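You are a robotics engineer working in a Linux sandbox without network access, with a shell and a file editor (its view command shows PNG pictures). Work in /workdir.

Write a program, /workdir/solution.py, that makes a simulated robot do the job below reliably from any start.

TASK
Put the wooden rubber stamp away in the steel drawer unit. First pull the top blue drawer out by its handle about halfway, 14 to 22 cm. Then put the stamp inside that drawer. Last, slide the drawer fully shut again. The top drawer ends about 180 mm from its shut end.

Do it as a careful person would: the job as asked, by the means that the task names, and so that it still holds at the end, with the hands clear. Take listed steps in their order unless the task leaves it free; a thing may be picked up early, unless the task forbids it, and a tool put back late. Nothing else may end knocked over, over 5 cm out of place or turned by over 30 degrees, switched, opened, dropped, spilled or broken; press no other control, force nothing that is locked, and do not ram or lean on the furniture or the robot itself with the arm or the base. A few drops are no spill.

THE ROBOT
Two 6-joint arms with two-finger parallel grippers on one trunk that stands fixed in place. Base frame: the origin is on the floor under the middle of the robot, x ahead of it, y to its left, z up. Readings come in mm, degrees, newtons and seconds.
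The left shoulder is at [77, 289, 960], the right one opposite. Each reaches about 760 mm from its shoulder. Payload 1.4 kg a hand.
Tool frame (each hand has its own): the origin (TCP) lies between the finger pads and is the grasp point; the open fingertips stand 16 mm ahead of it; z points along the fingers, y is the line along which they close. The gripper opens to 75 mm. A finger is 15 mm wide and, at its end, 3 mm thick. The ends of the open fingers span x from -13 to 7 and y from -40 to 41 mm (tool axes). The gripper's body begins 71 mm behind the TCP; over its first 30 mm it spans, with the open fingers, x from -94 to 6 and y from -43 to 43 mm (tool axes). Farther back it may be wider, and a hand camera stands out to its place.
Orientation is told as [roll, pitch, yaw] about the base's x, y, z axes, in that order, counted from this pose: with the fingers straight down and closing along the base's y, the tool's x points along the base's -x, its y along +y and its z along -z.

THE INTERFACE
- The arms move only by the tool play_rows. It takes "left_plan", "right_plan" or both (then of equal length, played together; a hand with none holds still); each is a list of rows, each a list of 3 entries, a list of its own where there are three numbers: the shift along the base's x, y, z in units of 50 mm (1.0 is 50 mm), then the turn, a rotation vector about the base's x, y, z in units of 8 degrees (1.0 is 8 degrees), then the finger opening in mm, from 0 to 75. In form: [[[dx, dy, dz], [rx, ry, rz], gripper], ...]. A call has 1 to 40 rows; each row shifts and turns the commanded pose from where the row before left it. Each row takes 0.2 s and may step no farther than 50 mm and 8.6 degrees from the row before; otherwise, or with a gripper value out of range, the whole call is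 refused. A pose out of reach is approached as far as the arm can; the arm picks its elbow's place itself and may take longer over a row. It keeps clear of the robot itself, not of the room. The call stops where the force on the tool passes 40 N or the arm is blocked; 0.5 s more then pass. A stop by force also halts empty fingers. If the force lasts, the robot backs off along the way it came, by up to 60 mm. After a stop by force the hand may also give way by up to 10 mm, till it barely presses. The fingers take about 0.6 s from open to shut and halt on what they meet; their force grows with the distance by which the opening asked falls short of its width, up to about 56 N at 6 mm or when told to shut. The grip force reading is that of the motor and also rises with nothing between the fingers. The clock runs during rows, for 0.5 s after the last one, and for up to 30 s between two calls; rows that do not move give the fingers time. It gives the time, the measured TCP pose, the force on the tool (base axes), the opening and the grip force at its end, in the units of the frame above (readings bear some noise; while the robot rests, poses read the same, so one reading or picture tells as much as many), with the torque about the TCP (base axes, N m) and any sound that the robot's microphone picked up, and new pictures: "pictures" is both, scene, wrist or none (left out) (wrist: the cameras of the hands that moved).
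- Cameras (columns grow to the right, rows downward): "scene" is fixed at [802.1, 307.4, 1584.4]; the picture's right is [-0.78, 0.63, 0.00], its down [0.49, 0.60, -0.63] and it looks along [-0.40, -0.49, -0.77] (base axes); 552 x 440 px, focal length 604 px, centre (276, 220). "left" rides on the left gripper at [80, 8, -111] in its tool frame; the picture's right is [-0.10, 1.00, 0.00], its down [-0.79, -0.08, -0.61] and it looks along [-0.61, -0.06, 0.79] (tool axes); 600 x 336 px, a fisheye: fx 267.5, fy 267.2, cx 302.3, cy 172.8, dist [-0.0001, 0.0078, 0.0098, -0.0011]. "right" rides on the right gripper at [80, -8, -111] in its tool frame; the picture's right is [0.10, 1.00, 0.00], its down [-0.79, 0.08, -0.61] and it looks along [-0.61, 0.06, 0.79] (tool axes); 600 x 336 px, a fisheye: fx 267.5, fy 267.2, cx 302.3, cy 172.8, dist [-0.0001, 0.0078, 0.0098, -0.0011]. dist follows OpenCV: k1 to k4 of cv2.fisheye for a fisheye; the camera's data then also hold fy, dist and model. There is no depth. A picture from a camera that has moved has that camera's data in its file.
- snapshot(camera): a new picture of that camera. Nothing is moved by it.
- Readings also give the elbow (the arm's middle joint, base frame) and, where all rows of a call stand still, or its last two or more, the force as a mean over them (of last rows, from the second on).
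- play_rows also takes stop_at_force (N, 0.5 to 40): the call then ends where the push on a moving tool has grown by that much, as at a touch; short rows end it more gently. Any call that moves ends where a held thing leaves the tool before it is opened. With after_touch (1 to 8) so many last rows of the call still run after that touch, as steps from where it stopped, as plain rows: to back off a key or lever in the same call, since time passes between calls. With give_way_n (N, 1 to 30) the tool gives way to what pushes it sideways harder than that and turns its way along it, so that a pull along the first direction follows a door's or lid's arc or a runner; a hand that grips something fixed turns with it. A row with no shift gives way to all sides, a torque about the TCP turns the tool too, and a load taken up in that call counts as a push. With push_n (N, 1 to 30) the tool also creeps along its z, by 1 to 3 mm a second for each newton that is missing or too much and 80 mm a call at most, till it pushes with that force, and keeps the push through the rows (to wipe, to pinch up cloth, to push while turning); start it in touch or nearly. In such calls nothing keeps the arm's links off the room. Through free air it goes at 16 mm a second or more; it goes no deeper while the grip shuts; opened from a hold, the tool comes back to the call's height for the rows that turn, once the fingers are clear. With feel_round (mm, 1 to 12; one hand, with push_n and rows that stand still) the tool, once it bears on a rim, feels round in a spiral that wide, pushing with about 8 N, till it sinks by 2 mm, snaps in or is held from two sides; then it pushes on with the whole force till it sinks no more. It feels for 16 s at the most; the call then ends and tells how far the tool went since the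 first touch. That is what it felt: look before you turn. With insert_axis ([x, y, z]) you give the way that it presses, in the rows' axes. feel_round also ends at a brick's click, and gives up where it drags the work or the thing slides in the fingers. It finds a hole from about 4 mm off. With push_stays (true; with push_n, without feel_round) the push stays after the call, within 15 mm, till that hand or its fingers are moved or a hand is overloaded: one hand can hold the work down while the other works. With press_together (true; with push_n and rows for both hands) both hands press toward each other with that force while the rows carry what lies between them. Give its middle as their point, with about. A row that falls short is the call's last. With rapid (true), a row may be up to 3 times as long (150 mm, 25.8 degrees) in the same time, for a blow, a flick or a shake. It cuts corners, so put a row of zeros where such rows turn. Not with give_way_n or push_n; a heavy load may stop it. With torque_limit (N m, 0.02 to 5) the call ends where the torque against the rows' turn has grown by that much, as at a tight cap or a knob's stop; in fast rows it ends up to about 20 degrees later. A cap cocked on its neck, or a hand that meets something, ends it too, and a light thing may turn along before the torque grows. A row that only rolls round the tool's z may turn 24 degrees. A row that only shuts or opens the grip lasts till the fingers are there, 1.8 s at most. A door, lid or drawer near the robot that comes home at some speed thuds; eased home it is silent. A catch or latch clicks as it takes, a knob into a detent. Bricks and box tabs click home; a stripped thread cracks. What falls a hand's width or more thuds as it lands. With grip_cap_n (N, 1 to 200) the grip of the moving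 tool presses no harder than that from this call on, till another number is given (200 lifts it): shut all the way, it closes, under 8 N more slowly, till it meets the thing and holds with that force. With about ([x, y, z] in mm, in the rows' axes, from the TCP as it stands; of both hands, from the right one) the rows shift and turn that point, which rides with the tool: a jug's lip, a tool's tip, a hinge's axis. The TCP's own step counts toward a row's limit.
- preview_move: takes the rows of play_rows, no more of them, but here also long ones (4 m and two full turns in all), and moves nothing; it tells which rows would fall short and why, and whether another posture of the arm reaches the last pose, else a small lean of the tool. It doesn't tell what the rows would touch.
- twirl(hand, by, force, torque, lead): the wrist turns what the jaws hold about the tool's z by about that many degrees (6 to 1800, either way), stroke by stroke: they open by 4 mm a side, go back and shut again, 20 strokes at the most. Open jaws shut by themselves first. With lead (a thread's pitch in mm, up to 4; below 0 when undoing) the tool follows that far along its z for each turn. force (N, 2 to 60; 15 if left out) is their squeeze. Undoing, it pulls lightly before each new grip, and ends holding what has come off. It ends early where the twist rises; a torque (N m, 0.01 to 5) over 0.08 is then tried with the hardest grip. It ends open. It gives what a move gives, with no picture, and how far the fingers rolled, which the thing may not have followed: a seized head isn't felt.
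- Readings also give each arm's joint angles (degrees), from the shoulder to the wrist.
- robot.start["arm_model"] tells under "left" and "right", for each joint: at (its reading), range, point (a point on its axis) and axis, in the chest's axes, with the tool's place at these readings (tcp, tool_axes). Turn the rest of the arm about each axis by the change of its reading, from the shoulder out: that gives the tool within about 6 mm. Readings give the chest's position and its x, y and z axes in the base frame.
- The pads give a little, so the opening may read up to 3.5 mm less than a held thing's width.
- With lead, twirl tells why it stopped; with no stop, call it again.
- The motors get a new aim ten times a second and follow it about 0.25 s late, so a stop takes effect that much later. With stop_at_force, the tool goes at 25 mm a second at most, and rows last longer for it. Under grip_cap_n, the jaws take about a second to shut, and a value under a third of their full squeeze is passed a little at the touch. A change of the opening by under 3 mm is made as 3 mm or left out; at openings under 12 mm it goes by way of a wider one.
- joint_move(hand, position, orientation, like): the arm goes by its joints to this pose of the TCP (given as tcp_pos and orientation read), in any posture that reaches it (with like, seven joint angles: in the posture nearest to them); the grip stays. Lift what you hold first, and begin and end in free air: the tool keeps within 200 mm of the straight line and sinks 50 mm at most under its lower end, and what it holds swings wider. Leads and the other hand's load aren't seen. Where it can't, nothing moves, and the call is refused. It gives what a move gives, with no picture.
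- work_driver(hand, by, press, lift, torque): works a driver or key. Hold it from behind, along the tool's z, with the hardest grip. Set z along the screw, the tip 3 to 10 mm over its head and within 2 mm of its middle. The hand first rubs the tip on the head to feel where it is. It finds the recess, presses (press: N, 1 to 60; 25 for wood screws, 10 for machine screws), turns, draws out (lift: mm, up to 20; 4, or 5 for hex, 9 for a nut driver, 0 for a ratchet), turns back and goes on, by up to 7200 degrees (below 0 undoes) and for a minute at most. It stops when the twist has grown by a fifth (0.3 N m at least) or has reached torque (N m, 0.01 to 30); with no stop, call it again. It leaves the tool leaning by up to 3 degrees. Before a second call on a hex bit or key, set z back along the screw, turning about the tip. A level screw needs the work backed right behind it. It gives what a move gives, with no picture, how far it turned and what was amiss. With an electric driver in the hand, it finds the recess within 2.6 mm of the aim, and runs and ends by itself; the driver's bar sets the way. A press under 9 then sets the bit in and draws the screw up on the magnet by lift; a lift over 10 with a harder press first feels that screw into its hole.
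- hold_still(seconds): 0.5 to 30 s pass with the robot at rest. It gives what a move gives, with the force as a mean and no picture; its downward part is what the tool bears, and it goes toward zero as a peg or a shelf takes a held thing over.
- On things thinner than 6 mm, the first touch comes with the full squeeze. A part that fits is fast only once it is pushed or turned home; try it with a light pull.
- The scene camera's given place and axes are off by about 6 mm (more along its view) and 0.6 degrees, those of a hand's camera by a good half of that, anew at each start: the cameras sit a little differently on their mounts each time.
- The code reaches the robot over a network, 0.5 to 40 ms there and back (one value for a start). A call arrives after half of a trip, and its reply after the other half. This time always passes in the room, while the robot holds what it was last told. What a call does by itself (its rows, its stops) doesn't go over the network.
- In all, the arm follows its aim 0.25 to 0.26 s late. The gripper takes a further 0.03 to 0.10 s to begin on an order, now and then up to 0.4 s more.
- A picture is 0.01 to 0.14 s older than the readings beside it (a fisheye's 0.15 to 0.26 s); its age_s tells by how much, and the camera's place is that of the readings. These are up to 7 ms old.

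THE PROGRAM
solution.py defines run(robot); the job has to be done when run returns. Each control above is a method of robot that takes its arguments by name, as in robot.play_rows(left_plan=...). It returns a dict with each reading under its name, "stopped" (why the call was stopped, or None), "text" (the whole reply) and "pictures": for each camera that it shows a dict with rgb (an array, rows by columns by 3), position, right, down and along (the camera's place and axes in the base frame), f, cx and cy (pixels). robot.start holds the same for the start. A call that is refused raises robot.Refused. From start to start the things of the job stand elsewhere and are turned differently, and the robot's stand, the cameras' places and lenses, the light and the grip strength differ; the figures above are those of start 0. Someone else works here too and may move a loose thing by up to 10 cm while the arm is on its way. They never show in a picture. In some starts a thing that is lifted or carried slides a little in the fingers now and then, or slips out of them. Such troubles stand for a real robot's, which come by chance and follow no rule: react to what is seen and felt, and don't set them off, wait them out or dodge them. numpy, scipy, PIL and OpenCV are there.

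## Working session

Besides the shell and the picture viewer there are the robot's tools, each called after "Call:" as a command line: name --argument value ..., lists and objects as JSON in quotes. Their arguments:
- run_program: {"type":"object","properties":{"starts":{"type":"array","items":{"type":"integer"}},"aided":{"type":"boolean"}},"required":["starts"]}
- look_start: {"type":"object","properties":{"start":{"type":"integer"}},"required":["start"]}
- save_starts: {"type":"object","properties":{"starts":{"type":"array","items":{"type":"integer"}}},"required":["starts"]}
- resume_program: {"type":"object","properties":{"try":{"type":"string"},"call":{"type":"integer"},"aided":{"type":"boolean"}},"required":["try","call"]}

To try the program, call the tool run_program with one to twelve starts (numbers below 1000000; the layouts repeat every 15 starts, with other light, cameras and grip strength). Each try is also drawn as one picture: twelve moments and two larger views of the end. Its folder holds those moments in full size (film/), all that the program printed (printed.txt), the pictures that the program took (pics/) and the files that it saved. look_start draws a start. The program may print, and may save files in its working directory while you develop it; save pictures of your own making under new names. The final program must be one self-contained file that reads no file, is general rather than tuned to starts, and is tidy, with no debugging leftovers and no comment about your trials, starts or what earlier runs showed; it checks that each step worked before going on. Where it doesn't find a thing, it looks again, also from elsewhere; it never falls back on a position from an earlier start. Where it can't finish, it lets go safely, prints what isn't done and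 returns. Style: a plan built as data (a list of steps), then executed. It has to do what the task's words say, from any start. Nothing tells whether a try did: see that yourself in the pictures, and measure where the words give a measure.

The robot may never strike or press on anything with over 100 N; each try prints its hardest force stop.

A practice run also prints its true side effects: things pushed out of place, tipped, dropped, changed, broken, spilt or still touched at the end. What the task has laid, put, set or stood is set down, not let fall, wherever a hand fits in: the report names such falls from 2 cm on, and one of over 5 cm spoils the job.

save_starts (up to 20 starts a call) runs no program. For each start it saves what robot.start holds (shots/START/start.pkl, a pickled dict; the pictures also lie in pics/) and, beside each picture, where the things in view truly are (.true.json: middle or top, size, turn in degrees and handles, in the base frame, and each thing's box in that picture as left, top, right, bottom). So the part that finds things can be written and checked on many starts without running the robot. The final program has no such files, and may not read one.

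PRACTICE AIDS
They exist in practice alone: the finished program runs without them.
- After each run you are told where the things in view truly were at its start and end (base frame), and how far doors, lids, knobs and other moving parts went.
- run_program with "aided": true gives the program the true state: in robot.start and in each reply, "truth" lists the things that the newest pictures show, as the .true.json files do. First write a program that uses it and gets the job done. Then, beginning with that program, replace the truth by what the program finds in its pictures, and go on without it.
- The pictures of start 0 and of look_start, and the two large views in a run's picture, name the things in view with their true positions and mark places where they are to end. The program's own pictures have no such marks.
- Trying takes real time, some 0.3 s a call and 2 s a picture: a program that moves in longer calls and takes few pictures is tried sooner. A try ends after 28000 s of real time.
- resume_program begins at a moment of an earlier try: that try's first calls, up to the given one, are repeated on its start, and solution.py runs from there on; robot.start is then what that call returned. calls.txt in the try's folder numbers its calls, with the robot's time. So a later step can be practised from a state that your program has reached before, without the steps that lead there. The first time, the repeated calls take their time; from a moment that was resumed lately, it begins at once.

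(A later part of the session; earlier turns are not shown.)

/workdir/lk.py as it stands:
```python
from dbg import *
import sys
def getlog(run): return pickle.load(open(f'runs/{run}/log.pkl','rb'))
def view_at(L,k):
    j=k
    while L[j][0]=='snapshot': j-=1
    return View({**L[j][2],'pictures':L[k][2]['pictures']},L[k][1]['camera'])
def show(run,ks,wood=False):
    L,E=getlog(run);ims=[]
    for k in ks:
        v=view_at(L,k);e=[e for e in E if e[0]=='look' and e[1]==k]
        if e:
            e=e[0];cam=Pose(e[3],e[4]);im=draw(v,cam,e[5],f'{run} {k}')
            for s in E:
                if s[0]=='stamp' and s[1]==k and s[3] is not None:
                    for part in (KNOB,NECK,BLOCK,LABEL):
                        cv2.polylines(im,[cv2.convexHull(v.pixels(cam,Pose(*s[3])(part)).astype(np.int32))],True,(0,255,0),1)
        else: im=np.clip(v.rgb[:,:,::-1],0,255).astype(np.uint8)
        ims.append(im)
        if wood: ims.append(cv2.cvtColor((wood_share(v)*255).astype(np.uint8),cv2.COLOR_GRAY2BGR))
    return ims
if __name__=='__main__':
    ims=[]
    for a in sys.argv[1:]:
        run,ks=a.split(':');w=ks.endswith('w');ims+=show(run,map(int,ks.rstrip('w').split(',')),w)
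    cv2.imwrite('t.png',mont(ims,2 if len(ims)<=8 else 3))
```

```bash
cd /workdir && cat src/k_job.py
```

```text
# ---------------------------------------------------------------- looking

def survey(cell):
    """Finds the unit and what stands on it; where it isn't seen, the hands look from other places."""
    for yaw, tilt in ((None, None), (0, 20), (35, 15), (-35, 15)):
        if yaw is not None:
            for hand in cell.hands:
                hand.line(Pose((*hand.command.p[:2], 1070), hand.command.R), 25)
                axes = turn_deg(EZ, yaw) @ turn_deg(EY, -tilt) @ TOOL_DOWN
                hand.line(Pose((330, 0.75 * hand.arm.base[1], 1070), axes), 25, rest=1)
        views = [cell.view(camera) for camera in ("scene",) + HANDS]
        found = find_unit(views)
        if found:
            break
    else:
        raise Failure("the drawer unit isn't seen")
    cell.unit, sightings = found
    cameras = {view.name: camera for view, camera, _ in sightings}
    cell.scene_camera = cameras.get("scene", cell.unit.inverse() @ views[0].camera)
    cell.clutter.add(views[0], cell.scene_camera)
    for hand, view in zip(cell.hands, views[1:]):
        if hand.name in cameras:
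            hand.learn(view, cameras[hand.name])
            cell.clutter.add(view, cameras[hand.name])
    cell.stamp = find_stamp(views[0], cell.scene_camera, cell.opening)


def drawer_floor(cell):
    """Points on the part of the drawer's floor that is out."""
    us = np.linspace(SLAB_FRONT + 30, max(WELL_FRONT + cell.opening - 20, SLAB_FRONT + 40), 3)
    return plane_grid(us, np.linspace(-165, 165, 7)).reshape(-1, 3) + FLOOR_Z * EZ


def unit_top(back):
    """Points on the unit's top, from its front edge to `back`."""
    return plane_grid(np.linspace(back, SLAB_FRONT, 4), np.linspace(-200, 200, 5)).reshape(-1, 3) + TOP_Z * EZ


def look_over(cell, targets, avoid, **options):
    """Takes a hand to where it sees the points `targets`, away from the places `avoid`, and looks."""
    hand, pose = plan_view(cell, targets, avoid)
    cell.employ(hand)
    hand.travel(hand.aim(pose), hand.width)
    return cell.look(hand, **options)


def around(place):
    """Points round a place, just over the unit's top or its drawer's floor."""
    level = FLOOR_Z if place[0] > SLAB_FRONT else TOP_Z
    return place * (1, 1, 0) + np.vstack([ring(radius, level + 35, 6) for radius in (20, 45, 90)])


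def locate_stamp(cell, near):
    """Finds the stamp with the fixed camera, or else with a hand: first at the place `near`, then in others."""
    cell.stamp, places, glimpse = cell.look_for_stamp(), [], None
    for area in (around(near), unit_top(-330), drawer_floor(cell), unit_top(-450), drawer_floor(cell), unit_top(-250)):
        if cell.stamp:
            return
        view, camera, _ = look_over(cell, around(glimpse.pose.p) if glimpse else area, places)
        places.append(camera.p)
        sighting = find_stamp(view, camera, cell.opening)
        cell.stamp = sighting if sighting and (glimpse or sighting.share_seen > 0.6) else None
        glimpse = sighting
    if not cell.stamp:
        raise Failure("the stamp isn't seen on the unit or in its drawer")


# ---------------------------------------------------------------- the drawer

def approach_handle(cell, plan, width):
    """Brings the fingers down to the handle in stages, looking and planning anew before each; gives the grip."""
    grip = plan(cell)
    hand = grip.hand
    cell.employ(hand)
    high = grip_pose(grip, cell.opening, back=125)
    roomy = hand.pose_margins(high.p[None], high.R[None], width, cell.obstacles(), 20.0)[0] > 0.8
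    hand.travel(hand.aim(high if roomy else grip_pose(grip, cell.opening, back=70)), width)
    seen = False
    for back in (70, 35)[not roomy:] + (0,):
        seen |= cell.look(hand, 3.0 * (cell.opening > 0), Match.shows_drawer)[2]
        if back == 0 and not seen:
            raise Failure("the handle isn't seen")
        grip = plan(cell, like=grip)
        hand.settle(grip_pose(grip, cell.opening, back), 2.5 if back == 0 else 5.0)
    return grip


def draw_drawer(cell, hand, target, offset, lean=0.0):
    """Leads the hand along the runners; the handle is `offset` mm behind the TCP while the arm bears no load."""
    outward, axes = cell.unit.R[:, 0], turn_deg(cell.unit.R[:, 1], lean) @ hand.command.R
    for _ in range(4):
        missing = target - cell.opening
        if abs(missing) < 4:
            break
        before = cell.opening
        stopped = hand.line(Pose(hand.command.p + missing * outward, axes), 14)
        cell.opening = max(0.0, hand.pose().p[0] - offset - STRETCH * np.sign(missing))
        if stopped == OUT_OF_REACH:
            break
        if stopped or (abs(missing) > 35 and abs(cell.opening - before) < 5):
            raise Failure(f"the drawer doesn't move ({stopped or 'the hand stays behind'})")


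def swing(cell, hand, degrees):
    """Swings the fingers about the wrist, outward for degrees above 0; gives how far they went."""
    before, step = hand.pose().p[0], np.r_[np.zeros(3), -np.radians(degrees) * cell.unit.R[:, 1]]
    hand.line(hand.command.nudged(step, hand.command(hand.arm.centre)), 3)
    return hand.pose().p[0] - before


def hook_drawer(cell, hook):
    """Pulls with one finger; where the wrist can come no nearer to the stand, the finger swings on."""
    hand = hook.hand
    cell.look(hand, 4.0, Match.shows_drawer)
    hand.move(grip_pose(hook, cell.opening), 5)
    draw_drawer(cell, hand, hook.reach, HOOKED, -WRIST_YIELD)
    for _ in range(5):
        gain = swing(cell, hand, 1.7) if cell.opening < PULL_ENOUGH else 0.0
        cell.opening += gain
        if gain < 2.5:
            break
    hand.relax()
    swing(cell, hand, -1.7)


def open_drawer(cell):
    """Pulls with the handle gripped; where the stand leaves no room for that, one finger pulls the rest."""
    if cell.cramped and cell.opening < PULL_RANGE[0]:
        shut_drawer(cell)
    grip = approach_handle(cell, plan_pull, AROUND_BAR)
    hand = grip.hand
    hand.grip(SHUT)
    if abs(hand.gap() - 2 * BAR_RADIUS) > 4:
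        raise Failure("the fingers missed the handle")
    offset = hand.pose().p[0] - cell.opening
    draw_drawer(cell, hand, grip.reach, offset)
    hand.relax()
    if abs(hand.gap() - 2 * BAR_RADIUS) > 4:
        raise Failure("the handle slipped from the fingers")
    hand.grip(AROUND_BAR)
    hook = plan_hook(cell, grip) if cell.opening < PULL - 12 else None
    cell.cramped = hand if hook else None
    if hook:
        hook_drawer(cell, hook)
    back_off(cell, hand)


def drawer_is_half_out(cell):
    """Measures the opening from above, and notes what lies in the drawer."""
    places = []
    for _ in range(3):
        view, camera, found = look_over(cell, drawer_floor(cell), places,
                                        slide=10.0 + 30.0 * len(places), enough=Match.measures_opening)
        places.append(camera.p)
        if found:
            cell.floor.add(view, camera, cell.opening)
            return PULL_RANGE[0] < cell.opening < PULL_RANGE[1]
    return False


def shut_drawer(cell):
    """Pushes on the handle with shut fingers, and eases the drawer home till the hand stalls."""
    push = approach_handle(cell, plan_push, SHUT)
    hand, first, inward = push.hand, cell.opening, -cell.unit.R[:, 0]
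    way = [grip_pose(push._replace(out=PUSHING, lean=push_lean(push.lean, first - opening)), opening)
           for opening in np.linspace(first + 8, min(first, 10), 12)]
    stopped = hand.trace(way, 13)
    for _ in range(9):
        before = hand.pose().p[0]
        cell.opening = float(np.clip(before - PUSHED_AT, 0, first))
        length, step = (8, 0.35) if cell.opening < 26 else (cell.opening - 19, 6)
        stopped = stopped or hand.line(hand.command.shifted(inward * length), step)
        if stopped or (before - hand.pose().p[0] < 2.5 and hand.read().apart(hand.command)[0] > 15):
            break
    hand.line(Pose(hand.read().p - 14 * inward + 5 * EZ, hand.command.R), 8)
    back_off(cell, hand)


def drawer_is_shut(cell):
    front = np.array([(0, v, z) for v in (-150, 0, 150) for z in (BAR_Z, TOP_Z)], float)
    found, places = cell.look(cell.worker, 8.0, Match.measures_opening)[2], []
    while not found and len(places) < 2:
        _, camera, found = look_over(cell, front + 20 * EX, places, slide=30.0, enough=Match.measures_opening)
        places.append(camera.p)
    return found and cell.opening < 5


# ---------------------------------------------------------------- the stamp

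def reach_stamp(cell):
    """Brings a hand round the knob, with a look before each stage; None if the stamp is no longer there."""
    hand, axes = plan_pick(cell, cell.stamp)
    cell.employ(hand)
    stages = pick_way(cell.stamp, pick_pose(cell.stamp, axes))
    hand.travel(hand.aim(stages[0]), pick_width(cell.stamp))
    for stage in range(1, len(stages)):
        view, camera, _ = cell.look(hand)
        expected, cell.stamp = cell.stamp, find_stamp(view, camera, cell.opening)
        if not cell.stamp or cell.stamp.rest != expected.rest or cell.stamp.pose.apart(expected.pose)[0] > 18:
            return None
        hand.settle(pick_way(cell.stamp, pick_pose(cell.stamp, axes))[stage], 4.0)
    view, camera, _ = cell.look(hand)
    pose, overlap = follow_stamp(view, camera, cell.stamp.pose)
    if overlap < 0.6 or pose.apart(cell.stamp.pose)[0] > 14:
        cell.stamp = None
        return None
    cell.stamp = cell.stamp._replace(pose=pose)
    hand.settle(pick_pose(cell.stamp, axes), 2.5)
    return hand


def take_stamp(cell):
    """Grips the stamp by its knob; gives the hand that holds it."""
    near = cell.stamp.pose.p if cell.stamp else unit_top(-330).mean(0)
    cell.stamp = None
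    for _ in range(5):
        if not cell.stamp:
            locate_stamp(cell, near)
        near = cell.stamp.pose.p
        hand = reach_stamp(cell)
        if hand:
            hand.grip(SHUT)
            if holds_knob(hand):
                hand.held, hand.trail = hand.pose().inverse() @ cell.stamp.pose, []
                return hand
            cell.stamp = None
        back_off(cell, cell.worker)
    raise Failure("the stamp couldn't be gripped")


def holds_knob(hand):
    return 2 * KNOB_RADIUS - 9 < hand.gap() < 2 * KNOB_RADIUS + 4


def watch_stamp(cell, hand):
    """Corrects the hand's pose, and notes how the stamp sits in the fingers now."""
    view, camera, _ = cell.look(hand)
    if hand.gap() < 8:
        raise Failure("the stamp slipped from the fingers")
    tool = hand.pose()
    sights = (tool @ hand.held)(STAMP_POINTS) - camera.p
    if all(ray_box(camera.p, sights, *wall)[0].min() > 1 for wall in well_walls(cell.opening)):
        pose, overlap = follow_stamp(view, camera, tool @ hand.held)
        if overlap > 0.65:
            hand.held = tool.inverse() @ pose


def stamp_bottom(hand):
    return (hand.pose() @ hand.held)(STAMP_POINTS)[:, 2].min()


def lower_onto(hand, support_z):
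    """Lowers the held stamp till it bears on a level surface, and takes the load off the arm."""
    def height():
        return stamp_bottom(hand) - support_z

    def lag():
        return hand.read().p[2] - hand.command.p[2]

    stopped = height() > 20 and hand.line(hand.command.shifted((16 - height()) * EZ), 10)
    free_lag = np.clip(lag(), 1, 5)
    for _ in range(9):
        if stopped or height() < -12 or lag() - free_lag > (3 if height() < 8 else 6):
            break
        stopped = hand.line(hand.command.shifted(-4 * EZ), 3)
    hand.relax()
    hand.held = None


def stow_stamp(cell):
    hand = take_stamp(cell)
    level = hand.pose().R
    lift = TOP_Z + CARRY_ABOVE - cell.stamp.pose(STAMP_POINTS)[:, 2].min()
    cell.stamp = None
    hand.settle(hand.pose().shifted((lift + 4) * EZ), 7.0)
    watch_stamp(cell, hand)
    goal, _, margin = plan_set_down(cell, hand, hand.held, level)
    if margin < 0:
        raise Failure("no room for the hand in the drawer")
    hand.trail = plan_carry(cell, hand, goal.shifted((TOP_Z + CARRY_ABOVE + 4 - FLOOR_Z) * EZ))
    hand.check(hand.trace(hand.trail, 18))
    for rise in (150, 80, 25):
        watch_stamp(cell, hand)
        hand.settle(goal.shifted(rise * EZ), 5.0)
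    lower_onto(hand, FLOOR_Z)
    back_off(cell, hand)


def stamp_is_in_drawer(cell):
    view, camera, _ = cell.look(cell.worker)
    cell.stamp = find_stamp(view, camera, cell.opening)
    if not cell.stamp:
        locate_stamp(cell, cell.worker.pose().p)
    return cell.stamp.in_drawer


# ---------------------------------------------------------------- letting go

def back_off(cell, hand):
    """Opens the fingers and draws them clear of the handle or the stamp."""
    pose = hand.pose()
    if pose.p[0] > cell.opening + FRONT_U:
        ahead = (np.array([cell.opening, pose.p[1], BAR_Z]) - pose.p) @ pose.R[:, 2]
        width, way, length = AROUND_BAR, -pose.R[:, 2], 50 - ahead
    elif pose.p[0] > SLAB_FRONT:
        width, way, length = OFF_KNOB, EZ, TOP_Z + 60 - pose.p[2]
    else:
        width, way, length = ROUND_KNOB, EZ, TOP_Z + 115 - pose.p[2]
    if length > 10:
        if hand.width < width and hand.gap() > 5:
            hand.grip(width)
        hand.line(hand.read().shifted(cell.unit.R @ way * length), 16)


def let_go(cell):
    """Draws the hand clear. A held stamp is set down first: in the drawer if it is inside, else where it was taken."""
    hand = cell.worker
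    if hand is None:
        return
    hand.relax()
    if hand.held is not None and hand.gap() > 8:
        if hand.trail and stamp_bottom(hand) > PANEL_TOP - 30:
            nearest = np.argmin([hand.pose().apart(pose)[0] for pose in hand.trail])
            hand.trace([hand.pose()] + hand.trail[nearest::-1], 15)
        lower_onto(hand, TOP_Z if hand.pose().p[0] < SLAB_FRONT else FLOOR_Z)
    hand.held = None
    back_off(cell, hand)


def clear_hands(cell):
    for hand in cell.hands:
        hand.park()


def hands_are_clear(cell):
    return all(hand.parked for hand in cell.hands)


# ---------------------------------------------------------------- the plan

Step = collections.namedtuple("Step", "goal act check tries needs_last")

PLAN = [
    Step("find the drawer unit", survey, lambda cell: cell.unit is not None, tries=1, needs_last=False),
    Step("pull the top drawer half out", open_drawer, drawer_is_half_out, tries=4, needs_last=False),
    Step("put the stamp in the drawer", stow_stamp, stamp_is_in_drawer, tries=6, needs_last=True),
    Step("slide the drawer shut", shut_drawer, drawer_is_shut, tries=3, needs_last=False),
    Step("take the hands clear", clear_hands, hands_are_clear, tries=2, needs_last=False),
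]


def attempt(cell, goal, action):
    """Gives what the action gives; after a failure it lets go and gives None."""
    for act in (action, let_go):
        try:
            return act(cell)
        except (Failure, cell.robot.Refused) as trouble:
            print(f"{goal}: {trouble}")
    return None


def work_through(cell, plan):
    """Repeats each step till its check passes, going back where the one before has come undone; gives what is left."""
    index, tried = 0, collections.Counter()
    while index < len(plan) and tried[index] < plan[index].tries:
        step = plan[index]
        tried[index] += 1
        attempt(cell, step.goal, step.act)
        if attempt(cell, step.goal, step.check):
            index += 1
        elif step.needs_last and not attempt(cell, step.goal, plan[index - 1].check):
            index -= 1
    return plan[index:]


def run(robot):
    cell = Cell(robot)
    undone = work_through(cell, PLAN)
    if len(undone) > 1 and cell.unit is not None:
        undone = undone[:-1] + work_through(cell, PLAN[-1:])
    if undone:
        print("Not done: " + "; ".join(step.goal for step in undone) + ".")
    else:
        print("The stamp is in the top drawer, and the drawer is shut.")
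```

```bash
cd /workdir && cat src/a_head.py src/i_cell.py; cat src/z_dev.py z_dev.py 2>/dev/null | head -120
```

```text
"""Put the rubber stamp away in the top drawer of the steel drawer unit.

Lengths are in mm. The unit's frame has its origin on the floor under the middle of the shut
handles; u points out of the drawer fronts, v to the right of one who faces them, z up.
"""
import collections
import itertools
import re

import cv2
import numpy as np
from scipy.optimize import least_squares
from scipy.spatial.distance import cdist
from scipy.spatial.transform import Rotation

HANDS = ("left", "right")
EX, EY, EZ = np.eye(3)
TOOL_DOWN = np.diag([-1.0, 1.0, -1.0])

# The drawer unit.
TOP_Z, SLAB_Z = 745.0, 725.0
SLAB_FRONT, SLAB_BACK, SLAB_HALF = -33.5, -556.0, 225.0
FRONT_U, PANEL_BACK, FRONT_HALF = -36.0, -53.0, 218.0
PANEL_TOP, PANEL_BOTTOM, FRONTS_BOTTOM = 716.0, 528.0, 80.0
BAR_Z, MID_BAR_Z, LOW_BAR_Z = 632.0, 435.0, 212.0
BAR_HALF, BAR_RADIUS = 80.5, 6.0
LABEL_Z, MID_LABEL_Z, LOW_LABEL_Z = 688.0, 495.0, 289.0
LABEL_HALF_V, LABEL_HALF_Z = 41.0, 12.2
FLOOR_Z, WELL_RIM_Z, WELL_HALF, WELL_FRONT, WELL_BACK = 545.0, 650.0, 186.0, -62.0, -436.0

KNOB_RADIUS = 16.0      # of the stamp

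# Finger openings.
OPEN, AROUND_BAR, ROUND_KNOB, OFF_KNOB, SHUT = 75.0, 34.0, 66.0, 50.0, 0.0

# Clearances.
STAND_GAP = 6.0         # the least distance of an arm from the robot's stand
ARM_GAP = 22.0          # the least distance between the arms
TRANSIT_ROOM = 28.0     # room kept on the way between two pieces of work

# Moving the drawer.
PULL = 180.0            # how far the drawer is to come out
PULL_ENOUGH = 154.0     # how far is enough where room is short
PULL_RANGE = (145.0, 214.0)
HOOKED = 11.0           # from the bar to the TCP when one finger of the half-open hand pulls
PUSHING = 15.0          # from the bar to the TCP when the shut fingers push
PUSHED_AT = 4.0         # that distance as the readings of the loaded arm have it
STRETCH = 5.0           # the readings run this far ahead of a hand that moves the drawer
WRIST_YIELD = 3.5       # degrees by which the wrist gives way to the drawer's drag
STALL_YIELD = 6.0       # degrees by which it gives way at the shut drawer

# Moving the stamp.
HOVER = 75.0            # the hand looks from this far before it takes the stamp
CARRY_ABOVE = 25.0      # the stamp is carried this far above the unit's top
KNOB_IN_TOOL = np.array([-3.0, 0.0, -5.0])

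OUT_OF_REACH = "out of reach"
SHORT_ROW = re.compile(OUT_OF_REACH + r".*?row (\d+)(?:.*?short by ([\d.]+) mm and ([\d.]+) degrees)?")


class Failure(Exception):
    """A step can't be finished."""


# ---------------------------------------------------------------- geometry

def turn(vector):
    return Rotation.from_rotvec(vector).as_matrix()


def turn_deg(axis, degrees):
    return turn(np.radians(degrees) * axis)


def turn_between(start, end):
    """The rotation vector that takes the axes `start` to the axes `end`."""
    return Rotation.from_matrix(end @ start.T).as_rotvec()


def unit(vectors):
    return vectors / (np.linalg.norm(vectors, axis=-1, keepdims=True) + 1e-12)


class Pose:
    """A place with its axes (as columns); `a @ b` chains poses, `a(points)` maps points."""

    def __init__(self, place=(0.0, 0.0, 0.0), axes=np.eye(3)):
        self.p, self.R = np.array(place, float), np.array(axes, float)

    def __call__(self, points):
        return np.asarray(points, float) @ self.R.T + self.p

    def __matmul__(self, other):
        return Pose(self(other.p), self.R @ other.R)

    def inverse(self):
        return Pose(-self.R.T @ self.p, self.R.T)

    def shifted(self, shift):
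        return Pose(self.p + shift, self.R)

    def nudged(self, step, pivot):
        """Turned about `pivot` by step[3:6] and shifted by step[:3]."""
        rotation = turn(step[3:6])
        return Pose(rotation @ (self.p - pivot) + pivot + step[:3], rotation @ self.R)

    def toward(self, other, share):
        return Pose(self.p + share * (other.p - self.p), turn(share * turn_between(self.R, other.R)) @ self.R)

    def apart(self, other):
        """The distance (mm) and the angle (degrees) to another pose."""
        return np.linalg.norm(other.p - self.p), np.degrees(np.linalg.norm(turn_between(self.R, other.R)))


def floor_pose(x, y, yaw):
    return Pose((x, y, 0.0), turn(yaw * EZ))


def ray_box(origin, rays, low, high):
    """Where each ray enters a box (inf for a miss), and the axis of the face that it enters."""
    rays = np.where(np.abs(rays) < 1e-7, 1e-7, rays)
    first, second = (low - origin) / rays, (high - origin) / rays
    near = np.minimum(first, second)
    enter, leave = near.max(-1), np.maximum(first, second).min(-1)
    return np.where((enter < leave) & (enter > 0), enter, np.inf), near.argmax(-1)


def box_distance(points, low, high):
    """How far points are from a box; below 0 inside it."""
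    gaps = [np.maximum(float(low[i]) - points[..., i], points[..., i] - float(high[i])) for i in range(3)]
    return np.sqrt(sum(np.maximum(gap, 0) ** 2 for gap in gaps)) + np.minimum(np.max(gaps, 0), 0)


def box(u, v, z):
    return np.array([u[0], v[0], z[0]], float), np.array([u[1], v[1], z[1]], float)


def unit_boxes(opening):
    """The body, the top slab, the top drawer's front panel and the lower panels."""
    wide = (-FRONT_HALF, FRONT_HALF)
    return [box((SLAB_BACK, PANEL_BACK), wide, (0, SLAB_Z)),
            box((SLAB_BACK, SLAB_FRONT), (-SLAB_HALF, SLAB_HALF), (SLAB_Z, TOP_Z)),
            box((PANEL_BACK + opening, FRONT_U + opening), wide, (PANEL_BOTTOM, PANEL_TOP)),
            box((PANEL_BACK, FRONT_U), wide, (FRONTS_BOTTOM, PANEL_BOTTOM))]


def well_walls(opening):
    """The side walls of the top drawer."""
    return [box((WELL_BACK + opening, WELL_FRONT + opening), sides, (FLOOR_Z, WELL_RIM_Z))
            for sides in ((-WELL_HALF - 8, -WELL_HALF), (WELL_HALF, WELL_HALF + 8))]


def well_floor(opening):
    return box((WELL_BACK + opening, PANEL_BACK + opening), (-WELL_HALF - 8, WELL_HALF + 8), (PANEL_BOTTOM, FLOOR_Z))


PLATFORM = box((-97, 163), (-430, 430), (798, 859))
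STAND = [PLATFORM, box((-70, 70), (-70, 70), (0, 800)), box((-90, 0), (-40, 40), (850, 1600))]


def stand_distance(points):
    """How far points of the base frame are from the robot's own platform, column and mast."""
    return np.min([box_distance(points, *part) for part in STAND], 0)


def behind_platform(origin, rays):
    return np.isfinite(ray_box(origin, rays, PLATFORM[0] - 8, PLATFORM[1] + 8)[0])


def tool_pose(reading, hand):
    axes = Rotation.from_euler("xyz", reading[hand + "_orientation"], degrees=True).as_matrix()
    return Pose(reading[hand + "_tcp_pos"], axes @ TOOL_DOWN)


# ---------------------------------------------------------------- what is known of the workplace

class Cell:
    """The robot, its hands and all that has been seen so far."""

    def __init__(self, robot):
        self.robot, self.reading = robot, robot.start
        self.unit = None
        self.opening = 0.0
        self.scene_camera = None
        self.stamp = None
        self.clutter, self.floor = Clutter(), DrawerFloor()
        self.hands = [Hand(self, name) for name in HANDS]
        self.lenses = {name: View(robot.start, name) for name in HANDS}
        self.worker = None      # the hand at work
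        self.cramped = None     # the hand whose last pull ended at the robot's stand

    def partner(self, hand):
        return self.hands[1 - self.hands.index(hand)]

    def employ(self, hand):
        """Clears the way for one hand."""
        self.partner(hand).park()
        self.worker = hand

    def view(self, camera):
        return View({**self.reading, "pictures": self.robot.snapshot(camera=camera)["pictures"]}, camera)

    def furniture(self, opening):
        """The unit with its open drawer, and the room beside it, where other furniture may stand."""
        beside = [box((SLAB_BACK, -80), sides, (0, 800)) for sides in ((-900, -330), (330, 900))]
        return unit_boxes(opening) + beside + (well_walls(opening) + [well_floor(opening)] if opening > 30 else [])

    def obstacles(self):
        """What a travelling hand keeps clear of; the stamp may be anywhere on the top till it is put away."""
        handle = box((FRONT_U + self.opening, BAR_RADIUS + self.opening), (-87, 87), (BAR_Z - 6, BAR_Z + 6))
        boxes = self.furniture(self.opening) + self.clutter.boxes() + [handle]
        if not (self.stamp and self.stamp.in_drawer):
            height = self.stamp.pose(STAMP_POINTS)[:, 2].max() if self.stamp else TOP_Z + np.ptp(STAMP_POINTS[:, 2])
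            boxes.append(box((SLAB_BACK, SLAB_FRONT - 15), (-SLAB_HALF, SLAB_HALF), (TOP_Z, height)))
        return boxes

    def look(self, hand, slide=0.0, enough=Match.places_camera):
        """Takes a picture with a hand and corrects its pose by the unit's edges.

        Gives the view, the camera's pose in the unit's frame, and whether the match was `enough`.
        With `slide`, the drawer may be about that far from where it is believed.
        """
        hand.play([], rest=1)
        view = self.view(hand.name)
        near = hand.seen_at is not None and np.all(np.less(hand.seen_at.apart(view.tool), (130, 25)))
        guess, fit = hand.pose() @ view.mount, UnitFit(view)
        shift, degrees, tries = (4, 1.5, 3) if near else (8, 3, 6)
        match = fit.solve(guess, self.opening, shift, degrees, slide, tries)
        if slide and not enough(match):
            match = fit.solve(guess, fit.scan(match.camera), shift, degrees, 8.0, tries)
        if not enough(match) or not hand.learn(view, match.camera):
            return view, guess, False
        self.clutter.add(view, match.camera)
        self.opening = match.opening if slide else self.opening
        return view, match.camera, True

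    def look_for_stamp(self):
        """Looks with the fixed camera; gives the sighting, or None."""
        view = self.view("scene")
        sighting = find_stamp(view, self.scene_camera, self.opening)
        return sighting if sighting and sighting.share_seen > 0.8 and sighting.overlap > 0.68 else None




# ======================= development instrumentation (not part of the final program)
import pickle as _pk, time as _tm, traceback as _tb, builtins as _bi
np.set_printoptions(precision=1, suppress=True, linewidth=170)
_LOG, _EV, _F = [], [], open("trace.txt", "w") if False else None
def _say(*a):
    global _F
    if _F is None: _F = open("trace.txt", "w")
    _bi.print(*a, file=_F, flush=True)
def print(*a):
    _bi.print(*a); _say("PRINT", *a)
class _Spy:
    def __init__(s, robot):
        s._r, s.start, s.Refused = robot, robot.start, robot.Refused
        _LOG.append(("start", {}, robot.start))
    def __getattr__(s, name):
        f = getattr(s._r, name)
        def call(**k):
            r = f(**k); _LOG.append((name, k, r)); return r
        return call
def _true(name):
    for _, _, r in _LOG[::-1][:2]:
        for t in r.get("truth", []):
            if t["name"] == name and "centre" in t: return t
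def _trueunit():
    d = [t for t in _LOG[0][2].get("truth", []) if t["name"] == "top drawer" and "axis" in t]
    if not d: return None
    d = d[0]; a = np.round(np.arctan2(d["axis"][1], d["axis"][0]) / (np.pi / 4)) * np.pi / 4
    return floor_pose(d["handles"][0][0], d["handles"][0][1], a)
def _wrap(owner, name, after):
    f = getattr(owner, name) if not isinstance(owner, dict) else owner[name]
    def g(*a, **k):
        t = _tm.process_time(); r = f(*a, **k); after(r, _tm.process_time() - t, *a, **k); return r
    if isinstance(owner, dict): owner[name] = g
    else: setattr(owner, name, g)
def _play(r, dt, h, poses, *a, **k):
    rd = h.read(); R = h.cell.reading
    U = h.cell.unit.R if h.cell.unit else np.eye(3)
    d = _true("top drawer")
    extra = [l for l in R["text"].split("\n") if l and not l.startswith(("left_", "right_", "chest", "clock")) and "joints allow" not in l]
    _say(len(_LOG) - 1, h.name[0], "t%.1f" % R["clock"], "at", h.pose().p if h.cell.unit else rd.p, "lag", (rd.p - h.command.p) @ U, "%.1fd" % rd.apart(h.command)[1],
         "F", np.array(R[h.name + "_force"]) @ U, "w", R[h.name + "_width"], "op", d and d.get("now"), r or "", extra or "")
_wrap(Hand, "play", _play)
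def _solve(r, dt, fit, camera, opening, *a, **k):
    global _last; _last = r
_wrap(UnitFit, "solve", _solve)
def _look(r, dt, c, h, *a, **k):
    d = _true("top drawer")
    _EV.append(("look", len(_LOG) - 1, h.name, r[1].p, r[1].R, c.opening, r[2]))
    _say("  LOOK", len(_LOG) - 1, r[2], "n%.0f s%.2f m%.2f" % (_last.score(), _last.share(), _last.share(_last.moves)), "op %.1f" % c.opening, "true", d and d.get("now"), "shift", h.shift @ c.unit.R,
         "twist", np.degrees(Rotation.from_matrix(h.twist).as_rotvec()) @ c.unit.R, "%.1fs" % dt)
_wrap(Cell, "look", _look)
def _truestamp():
    t, U = _true("rubber stamp"), _trueunit()
    return t and U and U.inverse()(t["centre"])
def _mid(p):
    c = p(STAMP_POINTS); return (c.min(0) + c.max(0)) / 2
def _fs(r, dt, view, *a):
    _EV.append(("stamp", len(_LOG) - 1, view.name, r and (r.pose.p, r.pose.R)))
    _say("  STAMP", view.name, r and (_mid(r.pose), r.rest, r.in_drawer, round(float(r.overlap), 2), round(r.share_seen, 2)), "true", _truestamp(), "%.1fs" % dt)
_wrap(globals(), "find_stamp", _fs)
def _fo(r, dt, view, camera, guess):
    tool = camera @ view.mount.inverse(); held = tool.inverse() @ r[0]
    _EV.append(("stamp", len(_LOG) - 1, view.name, (r[0].p, r[0].R)))
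    _say("  FOLLOW", _mid(r[0]), "ov %.2f" % r[1], "in tool", held.p, "tilt %.1f" % np.degrees(np.arccos(min(r[0].R[2, 2], 1))), "true", _truestamp(), "%.1fs" % dt)
_wrap(globals(), "follow_stamp", _fo)
def _short(r):
    if isinstance(r, Hand): return r.name
    if isinstance(r, Pose): return (r.p, "z", r.R[:, 2].round(2).tolist(), "x", r.R[:, 0].round(2).tolist())
    if isinstance(r, np.ndarray) and r.shape == (3, 3): return ("z", r[:, 2].round(2).tolist(), "x", r[:, 0].round(2).tolist())
    if isinstance(r, tuple): return [_short(x) for x in r]
    if isinstance(r, list): return len(r)
    return round(float(r), 2) if isinstance(r, (float, np.floating, np.integer)) else r
for _n in [n for n in list(globals()) if n.startswith("plan_")]:
    _wrap(globals(), _n, lambda r, dt, *a, _n=_n, **k: None if _n == "plan_set_down" and len(a) > 4 else _say("  " + _n, _short(r), "%.1fs" % dt))
_wrap(Hand, "route", lambda r, dt, *a, **k: _say("  route %.1fs" % dt))
def _fu(r, dt, *a):
    U = _trueunit()
    _say("  UNIT", r and (r[0].p, [(v.name, round(w, 2)) for v, _, w in r[1]]), "err", r and U and np.array(r[0].apart(U)), "%.1fs" % dt)
_wrap(globals(), "find_unit", _fu)
_run = run
def run(robot):
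    try:
        _run(_Spy(robot))
    except Exception:
        print(_tb.format_exc()[-900:])
    _pk.dump((_LOG, _EV), open("log.pkl", "wb"))
```

```bash
cd /workdir && cat src/j_plan.py; cat q30.py q25.py q26.py; ls runs | tail -30
```

```text
# ---------------------------------------------------------------- choosing hands and poses

def grid(*values):
    """Every combination of the values, as one array for each."""
    return [column.ravel().astype(float) for column in np.meshgrid(*values, indexing="ij")]


def turns_about(axis, degrees):
    return turn(np.radians(degrees)[..., None] * axis)


def handle_axes(flip, lean, sway):
    """Fingers from above that close across the bar: leaning out from the front and swaying along the bar."""
    return turns_about(EY, lean) @ turns_about(EZ, -90 * flip) @ TOOL_DOWN @ turns_about(EY, sway)


def at_bar(axes, flip, along, opening, out=0.0, back=0.0):
    """The tool's places with the bar between the pads, or `out` mm behind them, or `back` mm ahead of them."""
    bar = np.stack(np.broadcast_arrays(opening, along, BAR_Z), -1)
    return bar + (flip * out)[..., None] * axes[..., 1] + (3 - back) * axes[..., 2]


HandleGrip = collections.namedtuple("HandleGrip", "hand flip lean sway along out reach")


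def grip_pose(grip, opening, back=0.0):
    flip, lean, sway = np.array([grip.flip, grip.lean, grip.sway])
    axes = handle_axes(flip, lean, sway)
    return Pose(at_bar(axes, flip, grip.along, opening, grip.out, back), axes)


def grip_variants(like, sways, leans):
    """Grips to choose from, as arrays of flip, sway, along and lean; with `like`, only the lean is free."""
    if like:
        return grid([like.flip], [like.sway], [like.along], leans)
    return grid((1, -1), sways, (-35, 0, 35), leans)


def plan_pull(cell, like=None):
    """The hand and grip for the handle, and how far out that grip can pull."""
    flip, sway, along, lean = grip_variants(like, range(-30, 31, 10), range(6, 49, 3))
    axes, things = handle_axes(flip, lean, sway), cell.clutter.boxes()
    cost = 0.004 * np.abs(lean - 27) + 0.003 * np.abs(sway) + 0.001 * np.abs(along)
    choices = []
    for hand in [like.hand] if like else cell.hands:
        def margins(opening, back, width):
            return hand.pose_margins(at_bar(axes, flip, along, opening, back=back), axes, width,
                                     cell.furniture(opening) + things)

        span = np.linalg.norm((cell.unit(PULL * EX) - hand.arm.base)[:2])
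        hook_cost = 0.0015 * span + 0.8 * (hand is cell.cramped)        # a far-stretched arm gives way more
        least = np.min([margins(cell.opening, back, AROUND_BAR) for back in (0, 35, 70)], 0)
        for reach in np.arange(PULL - 90, PULL + 1, 15):
            least = np.min([least, margins(reach + 15, 0, 2 * BAR_RADIUS), margins(reach + 3, 53, AROUND_BAR)], 0)
            worth = np.minimum(least, 1.4) - cost - (reach < PULL) * (hook_cost + 0.002 * (PULL - reach))
            best = worth.argmax()
            choices.append((worth[best], least[best],
                            HandleGrip(hand, flip[best], lean[best], sway[best], along[best], 0.0, reach)))
    _, margin, grip = max(choices, key=lambda choice: choice[0])
    if margin < 0.1:
        raise Failure("neither hand reaches the handle")
    return grip


def plan_hook(cell, grip):
    """Near the robot's stand: how to go on, more upright, with one finger behind the bar. None if no further."""
    flip, lean, sway = grid([grip.flip], np.arange(-2, grip.lean + 1, 1.0), grip.sway + np.array((-10, 0, 10, 20)))
    axes = handle_axes(flip, lean, sway)
    for reach in np.arange(PULL, cell.opening + 4, -4):
        places = at_bar(axes, flip, grip.along, reach, out=HOOKED)
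        margins = np.min([grip.hand.pose_margins(places, axes, AROUND_BAR, cell.furniture(reach), 12.0),
                          grip.hand.pose_margins(places + 3 * EX, axes, AROUND_BAR, []),
                          grip.hand.pose_margins(places - 50 * axes[:, :, 2], axes, AROUND_BAR, []) + 0.4], 0)
        best = (np.minimum(margins, 1.2) - 0.004 * np.abs(sway - grip.sway)).argmax()
        if margins[best] > np.interp(reach, (PULL - 24, PULL - 4), (0.1, 0.7)):
            return grip._replace(lean=lean[best], sway=sway[best], out=HOOKED, reach=reach)
    return None


def push_lean(first_lean, travelled):
    """A hand that has to begin upright leans out as the drawer makes room."""
    return np.clip(first_lean + travelled / 3.6, first_lean, np.maximum(first_lean, 26))


def plan_push(cell, like=None):
    """The hand and pose from which shut fingers push on the handle."""
    flip, sway, along, lean = grip_variants(like, range(-50, 51, 10), range(-14, 33, 2))
    cost = 0.008 * np.abs(lean - 24) + 0.004 * np.abs(sway) + 0.001 * np.abs(along)
    stand_off = PUSHING + 4 + 1.1 * np.maximum(-lean, 0)
    things, choices = cell.clutter.boxes(), []
    for hand in [like.hand] if like else cell.hands:
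        def margins(opening, out, back=0, yielded=0, gives=0):
            axes = handle_axes(flip, push_lean(lean, cell.opening - opening) - yielded, sway)
            return hand.pose_margins(at_bar(axes, flip, along, opening, out, back), axes, SHUT,
                                     cell.furniture(max(opening - gives, 0)) + things)

        least = np.min([margins(cell.opening, stand_off, back) for back in (0, 30, 60)]
                       + [margins(opening, PUSHING, gives=12) for opening in np.linspace(cell.opening, 0, 5)]
                       + [margins(0, PUSHED_AT, -4, STALL_YIELD), margins(0, PUSHING + 25, 60)], 0)
        worth = np.minimum(least, 1.3) - cost + 0.15 * (hand is cell.worker)
        best = worth.argmax()
        choices.append((worth[best], least[best],
                        HandleGrip(hand, flip[best], lean[best], sway[best], along[best], stand_off[best], 0.0)))
    _, margin, grip = max(choices, key=lambda choice: choice[0])
    if margin < -0.3:
        raise Failure("neither hand reaches the open drawer's handle")
    return grip


def plan_set_down(cell, hand, held, level, yaws=np.arange(0, 360, 15)):
    """The best tool pose for setting the stamp down in the drawer, its worth and its margin.

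    `held` is the stamp's pose in the tool frame, and `level` are tool axes with which it would rest.
    """
    far, near = SLAB_FRONT + 45, WELL_FRONT + cell.opening - 42
    yaw, u, v = grid(yaws, np.linspace(far, max(near, far), 5), np.arange(-140, 141, 10))
    axes = turns_about(EZ, yaw) @ level
    corners = (Pose(axes=level) @ held)(STAMP_POINTS)
    middle = np.append((corners.min(0) + corners.max(0))[:2] / 2, corners[:, 2].min())
    spots = np.stack([u, v, 0 * u + FLOOR_Z], -1)
    places = spots - turns_about(EZ, yaw) @ middle
    boxes = unit_boxes(cell.opening) + well_walls(cell.opening) + cell.clutter.boxes()
    soles = (Pose(axes=level) @ held)(SOLE) @ turns_about(EZ, -yaw)[:, None] + places[:, None, None]
    walls = np.min([u - SLAB_FRONT, WELL_FRONT + cell.opening - u, WELL_HALF - np.abs(v)], 0)
    least = np.minimum((walls - np.linalg.norm((corners - middle)[:, :2], axis=1).max()) / 10, 1.4)
    for rise in (0, 50, 110, 170, TOP_Z + CARRY_ABOVE - FLOOR_Z):
        alive = least > -0.2
        margins = hand.pose_margins(places[alive] + rise * EZ, axes[alive], OFF_KNOB, boxes)
        least[alive] = np.minimum(least[alive], margins)
    roll = hand.arm.solve(*hand.as_read(places, axes))[0][:, 5]
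    cost = 0.001 * np.abs(u - (far + near) / 2) + 0.05 * np.abs(roll) + (least < 0.3)
    worth = least - cost - cell.floor.unsteadiness(soles - cell.opening * EX)
    best = worth.argmax()
    return Pose(places[best], axes[best]), worth[best], least[best]


def plan_carry(cell, hand, goal):
    """Tool poses on a clear way to `goal` that keeps the stamp level, and over the unit or its drawer."""
    start, shares = hand.pose(), np.linspace(0, 1, 30)[:, None]
    swing = goal.R @ start.R.T
    yaw = np.arctan2(swing[1, 0] - swing[0, 1], swing[0, 0] + swing[1, 1])
    tilts = turn(shares * turn_between(turn(yaw * EZ) @ start.R, goal.R))
    boxes = unit_boxes(cell.opening) + cell.clutter.boxes(cautious=True)
    ways = []
    for way_round, bend, rise, lateness in itertools.product((0, 1), (0, -1, 1), (0, 150), (1, 2.5, 0.5)):
        bulge = (goal.p - start.p) * (bend, -bend, 0) / 2 + rise * EZ
        places = start.p + shares * (goal.p - start.p) + 2 * shares * (1 - shares) * bulge
        axes = tilts @ turn(shares ** lateness * (yaw - way_round * np.sign(yaw) * 2 * np.pi) * EZ) @ start.R
        margin = hand.pose_margins(places, axes, hand.gap(), boxes)[2:-2].min()
        overhang = np.max((np.abs(places[:, 1]) - WELL_HALF + 40) * (places[:, 0] > SLAB_FRONT - 30), initial=0)
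        cost = 0.1 * way_round + 0.05 * abs(bend) + 0.003 * rise + 0.02 * (lateness != 1) + 0.01 * overhang
        ways.append((min(margin, 1.2) - cost, margin, places, axes))
    _, margin, places, axes = max(ways, key=lambda way: way[0])
    if margin < -0.2:
        raise Failure("no clear way from the stamp to the drawer")
    return [Pose(*pose) for pose in zip(places, axes)]


def pick_pose(sighting, axes):
    """The tool's pose for taking the stamp by its knob; at a lying stamp the fingertips stay off the surface."""
    place = sighting.pose.p - axes @ KNOB_IN_TOOL
    if sighting.rest != "standing":
        place = sighting.pose.p - axes @ (KNOB_IN_TOOL[0], 0, 3)
    return Pose(place, axes)


def pick_way(sighting, pose):
    """The poses from which the hand looks at the stamp and goes down to it."""
    if not sighting.in_drawer:
        return [pose.shifted(-back * pose.R[:, 2]) for back in (HOVER, 36, 0)]
    return [pose.shifted(rise * EZ) for rise in (TOP_Z + 50 - pose.p[2], 120, HOVER, 0)]


def pick_width(sighting):
    return OFF_KNOB if sighting.in_drawer else ROUND_KNOB


def plan_pick(cell, sighting):
    """The hand and tool axes that can take the stamp and set it down in the drawer."""
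    standing = sighting.rest == "standing"
    shank = sighting.pose.R[:, 2]
    yaws = np.arange(0, 360, 15.0) if standing else \
        np.degrees(np.arctan2(shank[1], shank[0])) + np.array([0, 180, -20, 160, 20, 200])
    boxes = unit_boxes(cell.opening)[1:3] + well_walls(cell.opening) + cell.clutter.boxes(cautious=True)
    options = []
    for hand, sway, lean in itertools.product(cell.hands, range(-40, 41, 10), (0, -8, 8, -16, 16)):
        axes = turns_about(EZ, yaws) @ TOOL_DOWN @ turn_deg(EY, sway) @ turn_deg(EX, lean)
        ways = [pick_way(sighting, pick_pose(sighting, one)) for one in axes]
        places = np.array([[pose.p for pose in way + [way[-1].shifted(CARRY_ABOVE * EZ)]] for way in ways])
        least = hand.pose_margins(places, np.repeat(axes[:, None], places.shape[1], 1), pick_width(sighting),
                                  boxes, 15.0 if standing else 11.0).min(1)
        roll = hand.arm.solve(*hand.as_read(places[:, -1], axes))[0][:, 5]
        cost = 0.006 * abs(sway) + 0.012 * abs(lean) + 0.06 * np.abs(roll) + 0.1 * (hand is not cell.worker)
        worth = np.minimum(least, 1.5) - cost
        for best in np.argsort(-worth)[:1 if standing else 2]:
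            options.append((worth[best], least[best], hand, axes[best]))
    chosen = (-np.inf, None, None)
    for worth, least, hand, axes in sorted(options, key=lambda option: -option[0])[:30]:
        if least < 0.15 or min(worth, 1.2) + 0.2 * worth <= chosen[0]:
            continue
        held = pick_pose(sighting, axes).inverse() @ sighting.pose
        _, place_worth, place_margin = plan_set_down(cell, hand, held, axes, np.arange(0, 360, 30))
        total = min(worth, place_worth) + 0.2 * worth
        if place_margin > 0.15 and total > chosen[0]:
            chosen = (total, hand, axes)
    if chosen[1] is None:
        raise Failure("neither hand can take the stamp to the drawer")
    return chosen[1:]


def plan_view(cell, targets, avoid=()):
    """The hand and the pose above the unit whose camera sees the points `targets` best."""
    middle = np.mean(targets, 0)
    yaw, tilt, back, height = grid(np.arange(0, 360, 20), (0, -15), (0, 50, 100, 150), (840, 880, 930))
    axes = turns_about(EZ, yaw) @ TOOL_DOWN @ turns_about(EY, tilt)
    places = middle * (1, 1, 0) + back[:, None] * axes[:, :, 0] * (1, 1, 0) + height[:, None] * EZ
    choices = []
    for hand in cell.hands:
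        view = cell.lenses[hand.name]
        cameras = places + axes @ view.mount.p
        pixels = view.project((targets - cameras[:, None]) @ (axes @ view.mount.R))
        shown = view.shows(pixels)
        shown &= ~behind_platform(cell.unit(cameras)[:, None], (targets - cameras[:, None]) @ cell.unit.R.T)
        for part in unit_boxes(cell.opening)[1:3]:
            shown &= ray_box(cameras[:, None], targets - cameras[:, None], *part)[0] > 1
        margins = hand.pose_margins(places, axes, hand.width, cell.obstacles(), TRANSIT_ROOM)
        effort = np.linalg.norm(hand.arm.solve(*hand.as_read(places, axes))[0] - hand.angles(), axis=1)
        cost = 0.08 * effort + 0.0005 * height + 3 * np.maximum(1 - margins, 0)
        worth = shown.mean(1) + 0.2 * (hand is cell.worker) - cost
        for earlier in avoid:
            worth -= np.linalg.norm(cameras - earlier, axis=1) < 90
        best = worth.argmax()
        choices.append((worth[best], margins[best], hand, Pose(places[best], axes[best])))
    _, margin, hand, pose = max(choices, key=lambda choice: choice[0])
    if margin < 0.5:
        raise Failure("no place to look from")
    return hand, pose


from lk import *
import sys
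run=sys.argv[1];L,E=getlog(run)
for k in map(int,sys.argv[2:]):
    n,a,r=L[k];h='left' if 'left_plan' in a else 'right'
    print(k,n,r[h+'_tcp_pos'],r[h+'_orientation'],'F',r[h+'_force'],'T',r[h+'_torque'],r[h+'_joint angles'],r[h+'_width'],r[h+'_grip_force'])
import glob,re,sys,numpy as np
num=r'\[\s*(-?[\d.]+)\s*,?\s+(-?[\d.]+)\s*,?\s+(-?[\d.]+)\s*\]'
for f in sorted(glob.glob(f'runs/{sys.argv[1]}*/trace.txt')):
    S=[];H=[];after=False;T=[]
    for l in open(f):
        if 'plan_set_down' in l: after=True
        m=re.search(r'STAMP \w+ \(array\('+num,l)
        if m and not after: S.append(list(map(float,m.groups())))
        m=re.search(r'in tool '+num+r' tilt ([\d.]+)',l)
        if m: H.append(list(map(float,m.groups())))
    S=np.array(S);H=np.array(H)
    print(f.split('/')[1],'stamp spread',np.ptp(S,axis=0).round() if len(S) else None,'n',len(S),'held spread',np.ptp(H[1:,:3],axis=0).round(1) if len(H)>1 else None,'tilt',H[:,3] if len(H) else None)
from lk import *
import sys,glob,os
class FR:
    def __init__(s,st): s.start=st
for d in sorted(glob.glob(f'runs/{sys.argv[1]}*')):
    run=os.path.basename(d);L,E=getlog(run)
    c=Cell(FR(L[0][2]));c.unit=cabpose(load(int(run.split('start')[1])%15)[1])
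    looks={e[1]:e for e in E if e[0]=='look' and e[6]};W={}
    def note(n,v,i):
        if n not in W or v<W[n][0]: W[n]=(round(float(v),1),*i)
    for k,(n,a,r) in enumerate(L):
        if k in looks:
            e=looks[k];c.hands[HANDS.index(e[2])].learn(view_at(L,k),Pose(e[3],e[4]))
        if n!='play_rows': continue
        h=c.hands['right_plan' in a];c.reading=r;p=h.read();q,sl=h.arm.solve(p.p,p.R)
        P,Q,ra=h.spheres(q,r[h.name+'_width'])
        for nm,X in(('read',P),('real',Q)):
            D=stand_distance(X)-ra;note(nm,D.min(),(k,int(D.argmin())))
        D=box_distance(c.unit.inverse()(Q),*unit_boxes(0)[1])-ra;note('slab links',D[:24].min(),(k,int(D[:24].argmin())));note('slab hand',D[24:].min(),(k,24+int(D[24:].argmin())))
    print(run,W)
016_start300001
016_start300002
016_start300004
016_start300006
016_start300008
016_start300011
016_start300012
016_start300013
016_start300016
016_start300021
016_start300036
017_start300036
018_start300021
019_start6
020_start776847
021_start724994
021_start776847
021_start834811
021_start989220
022_start300005
022_start300009
022_start300021
022_start300028
022_start300031
022_start300036
022_start300051
022_start300066
022_start300081
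022_start300096
023_start300021
```

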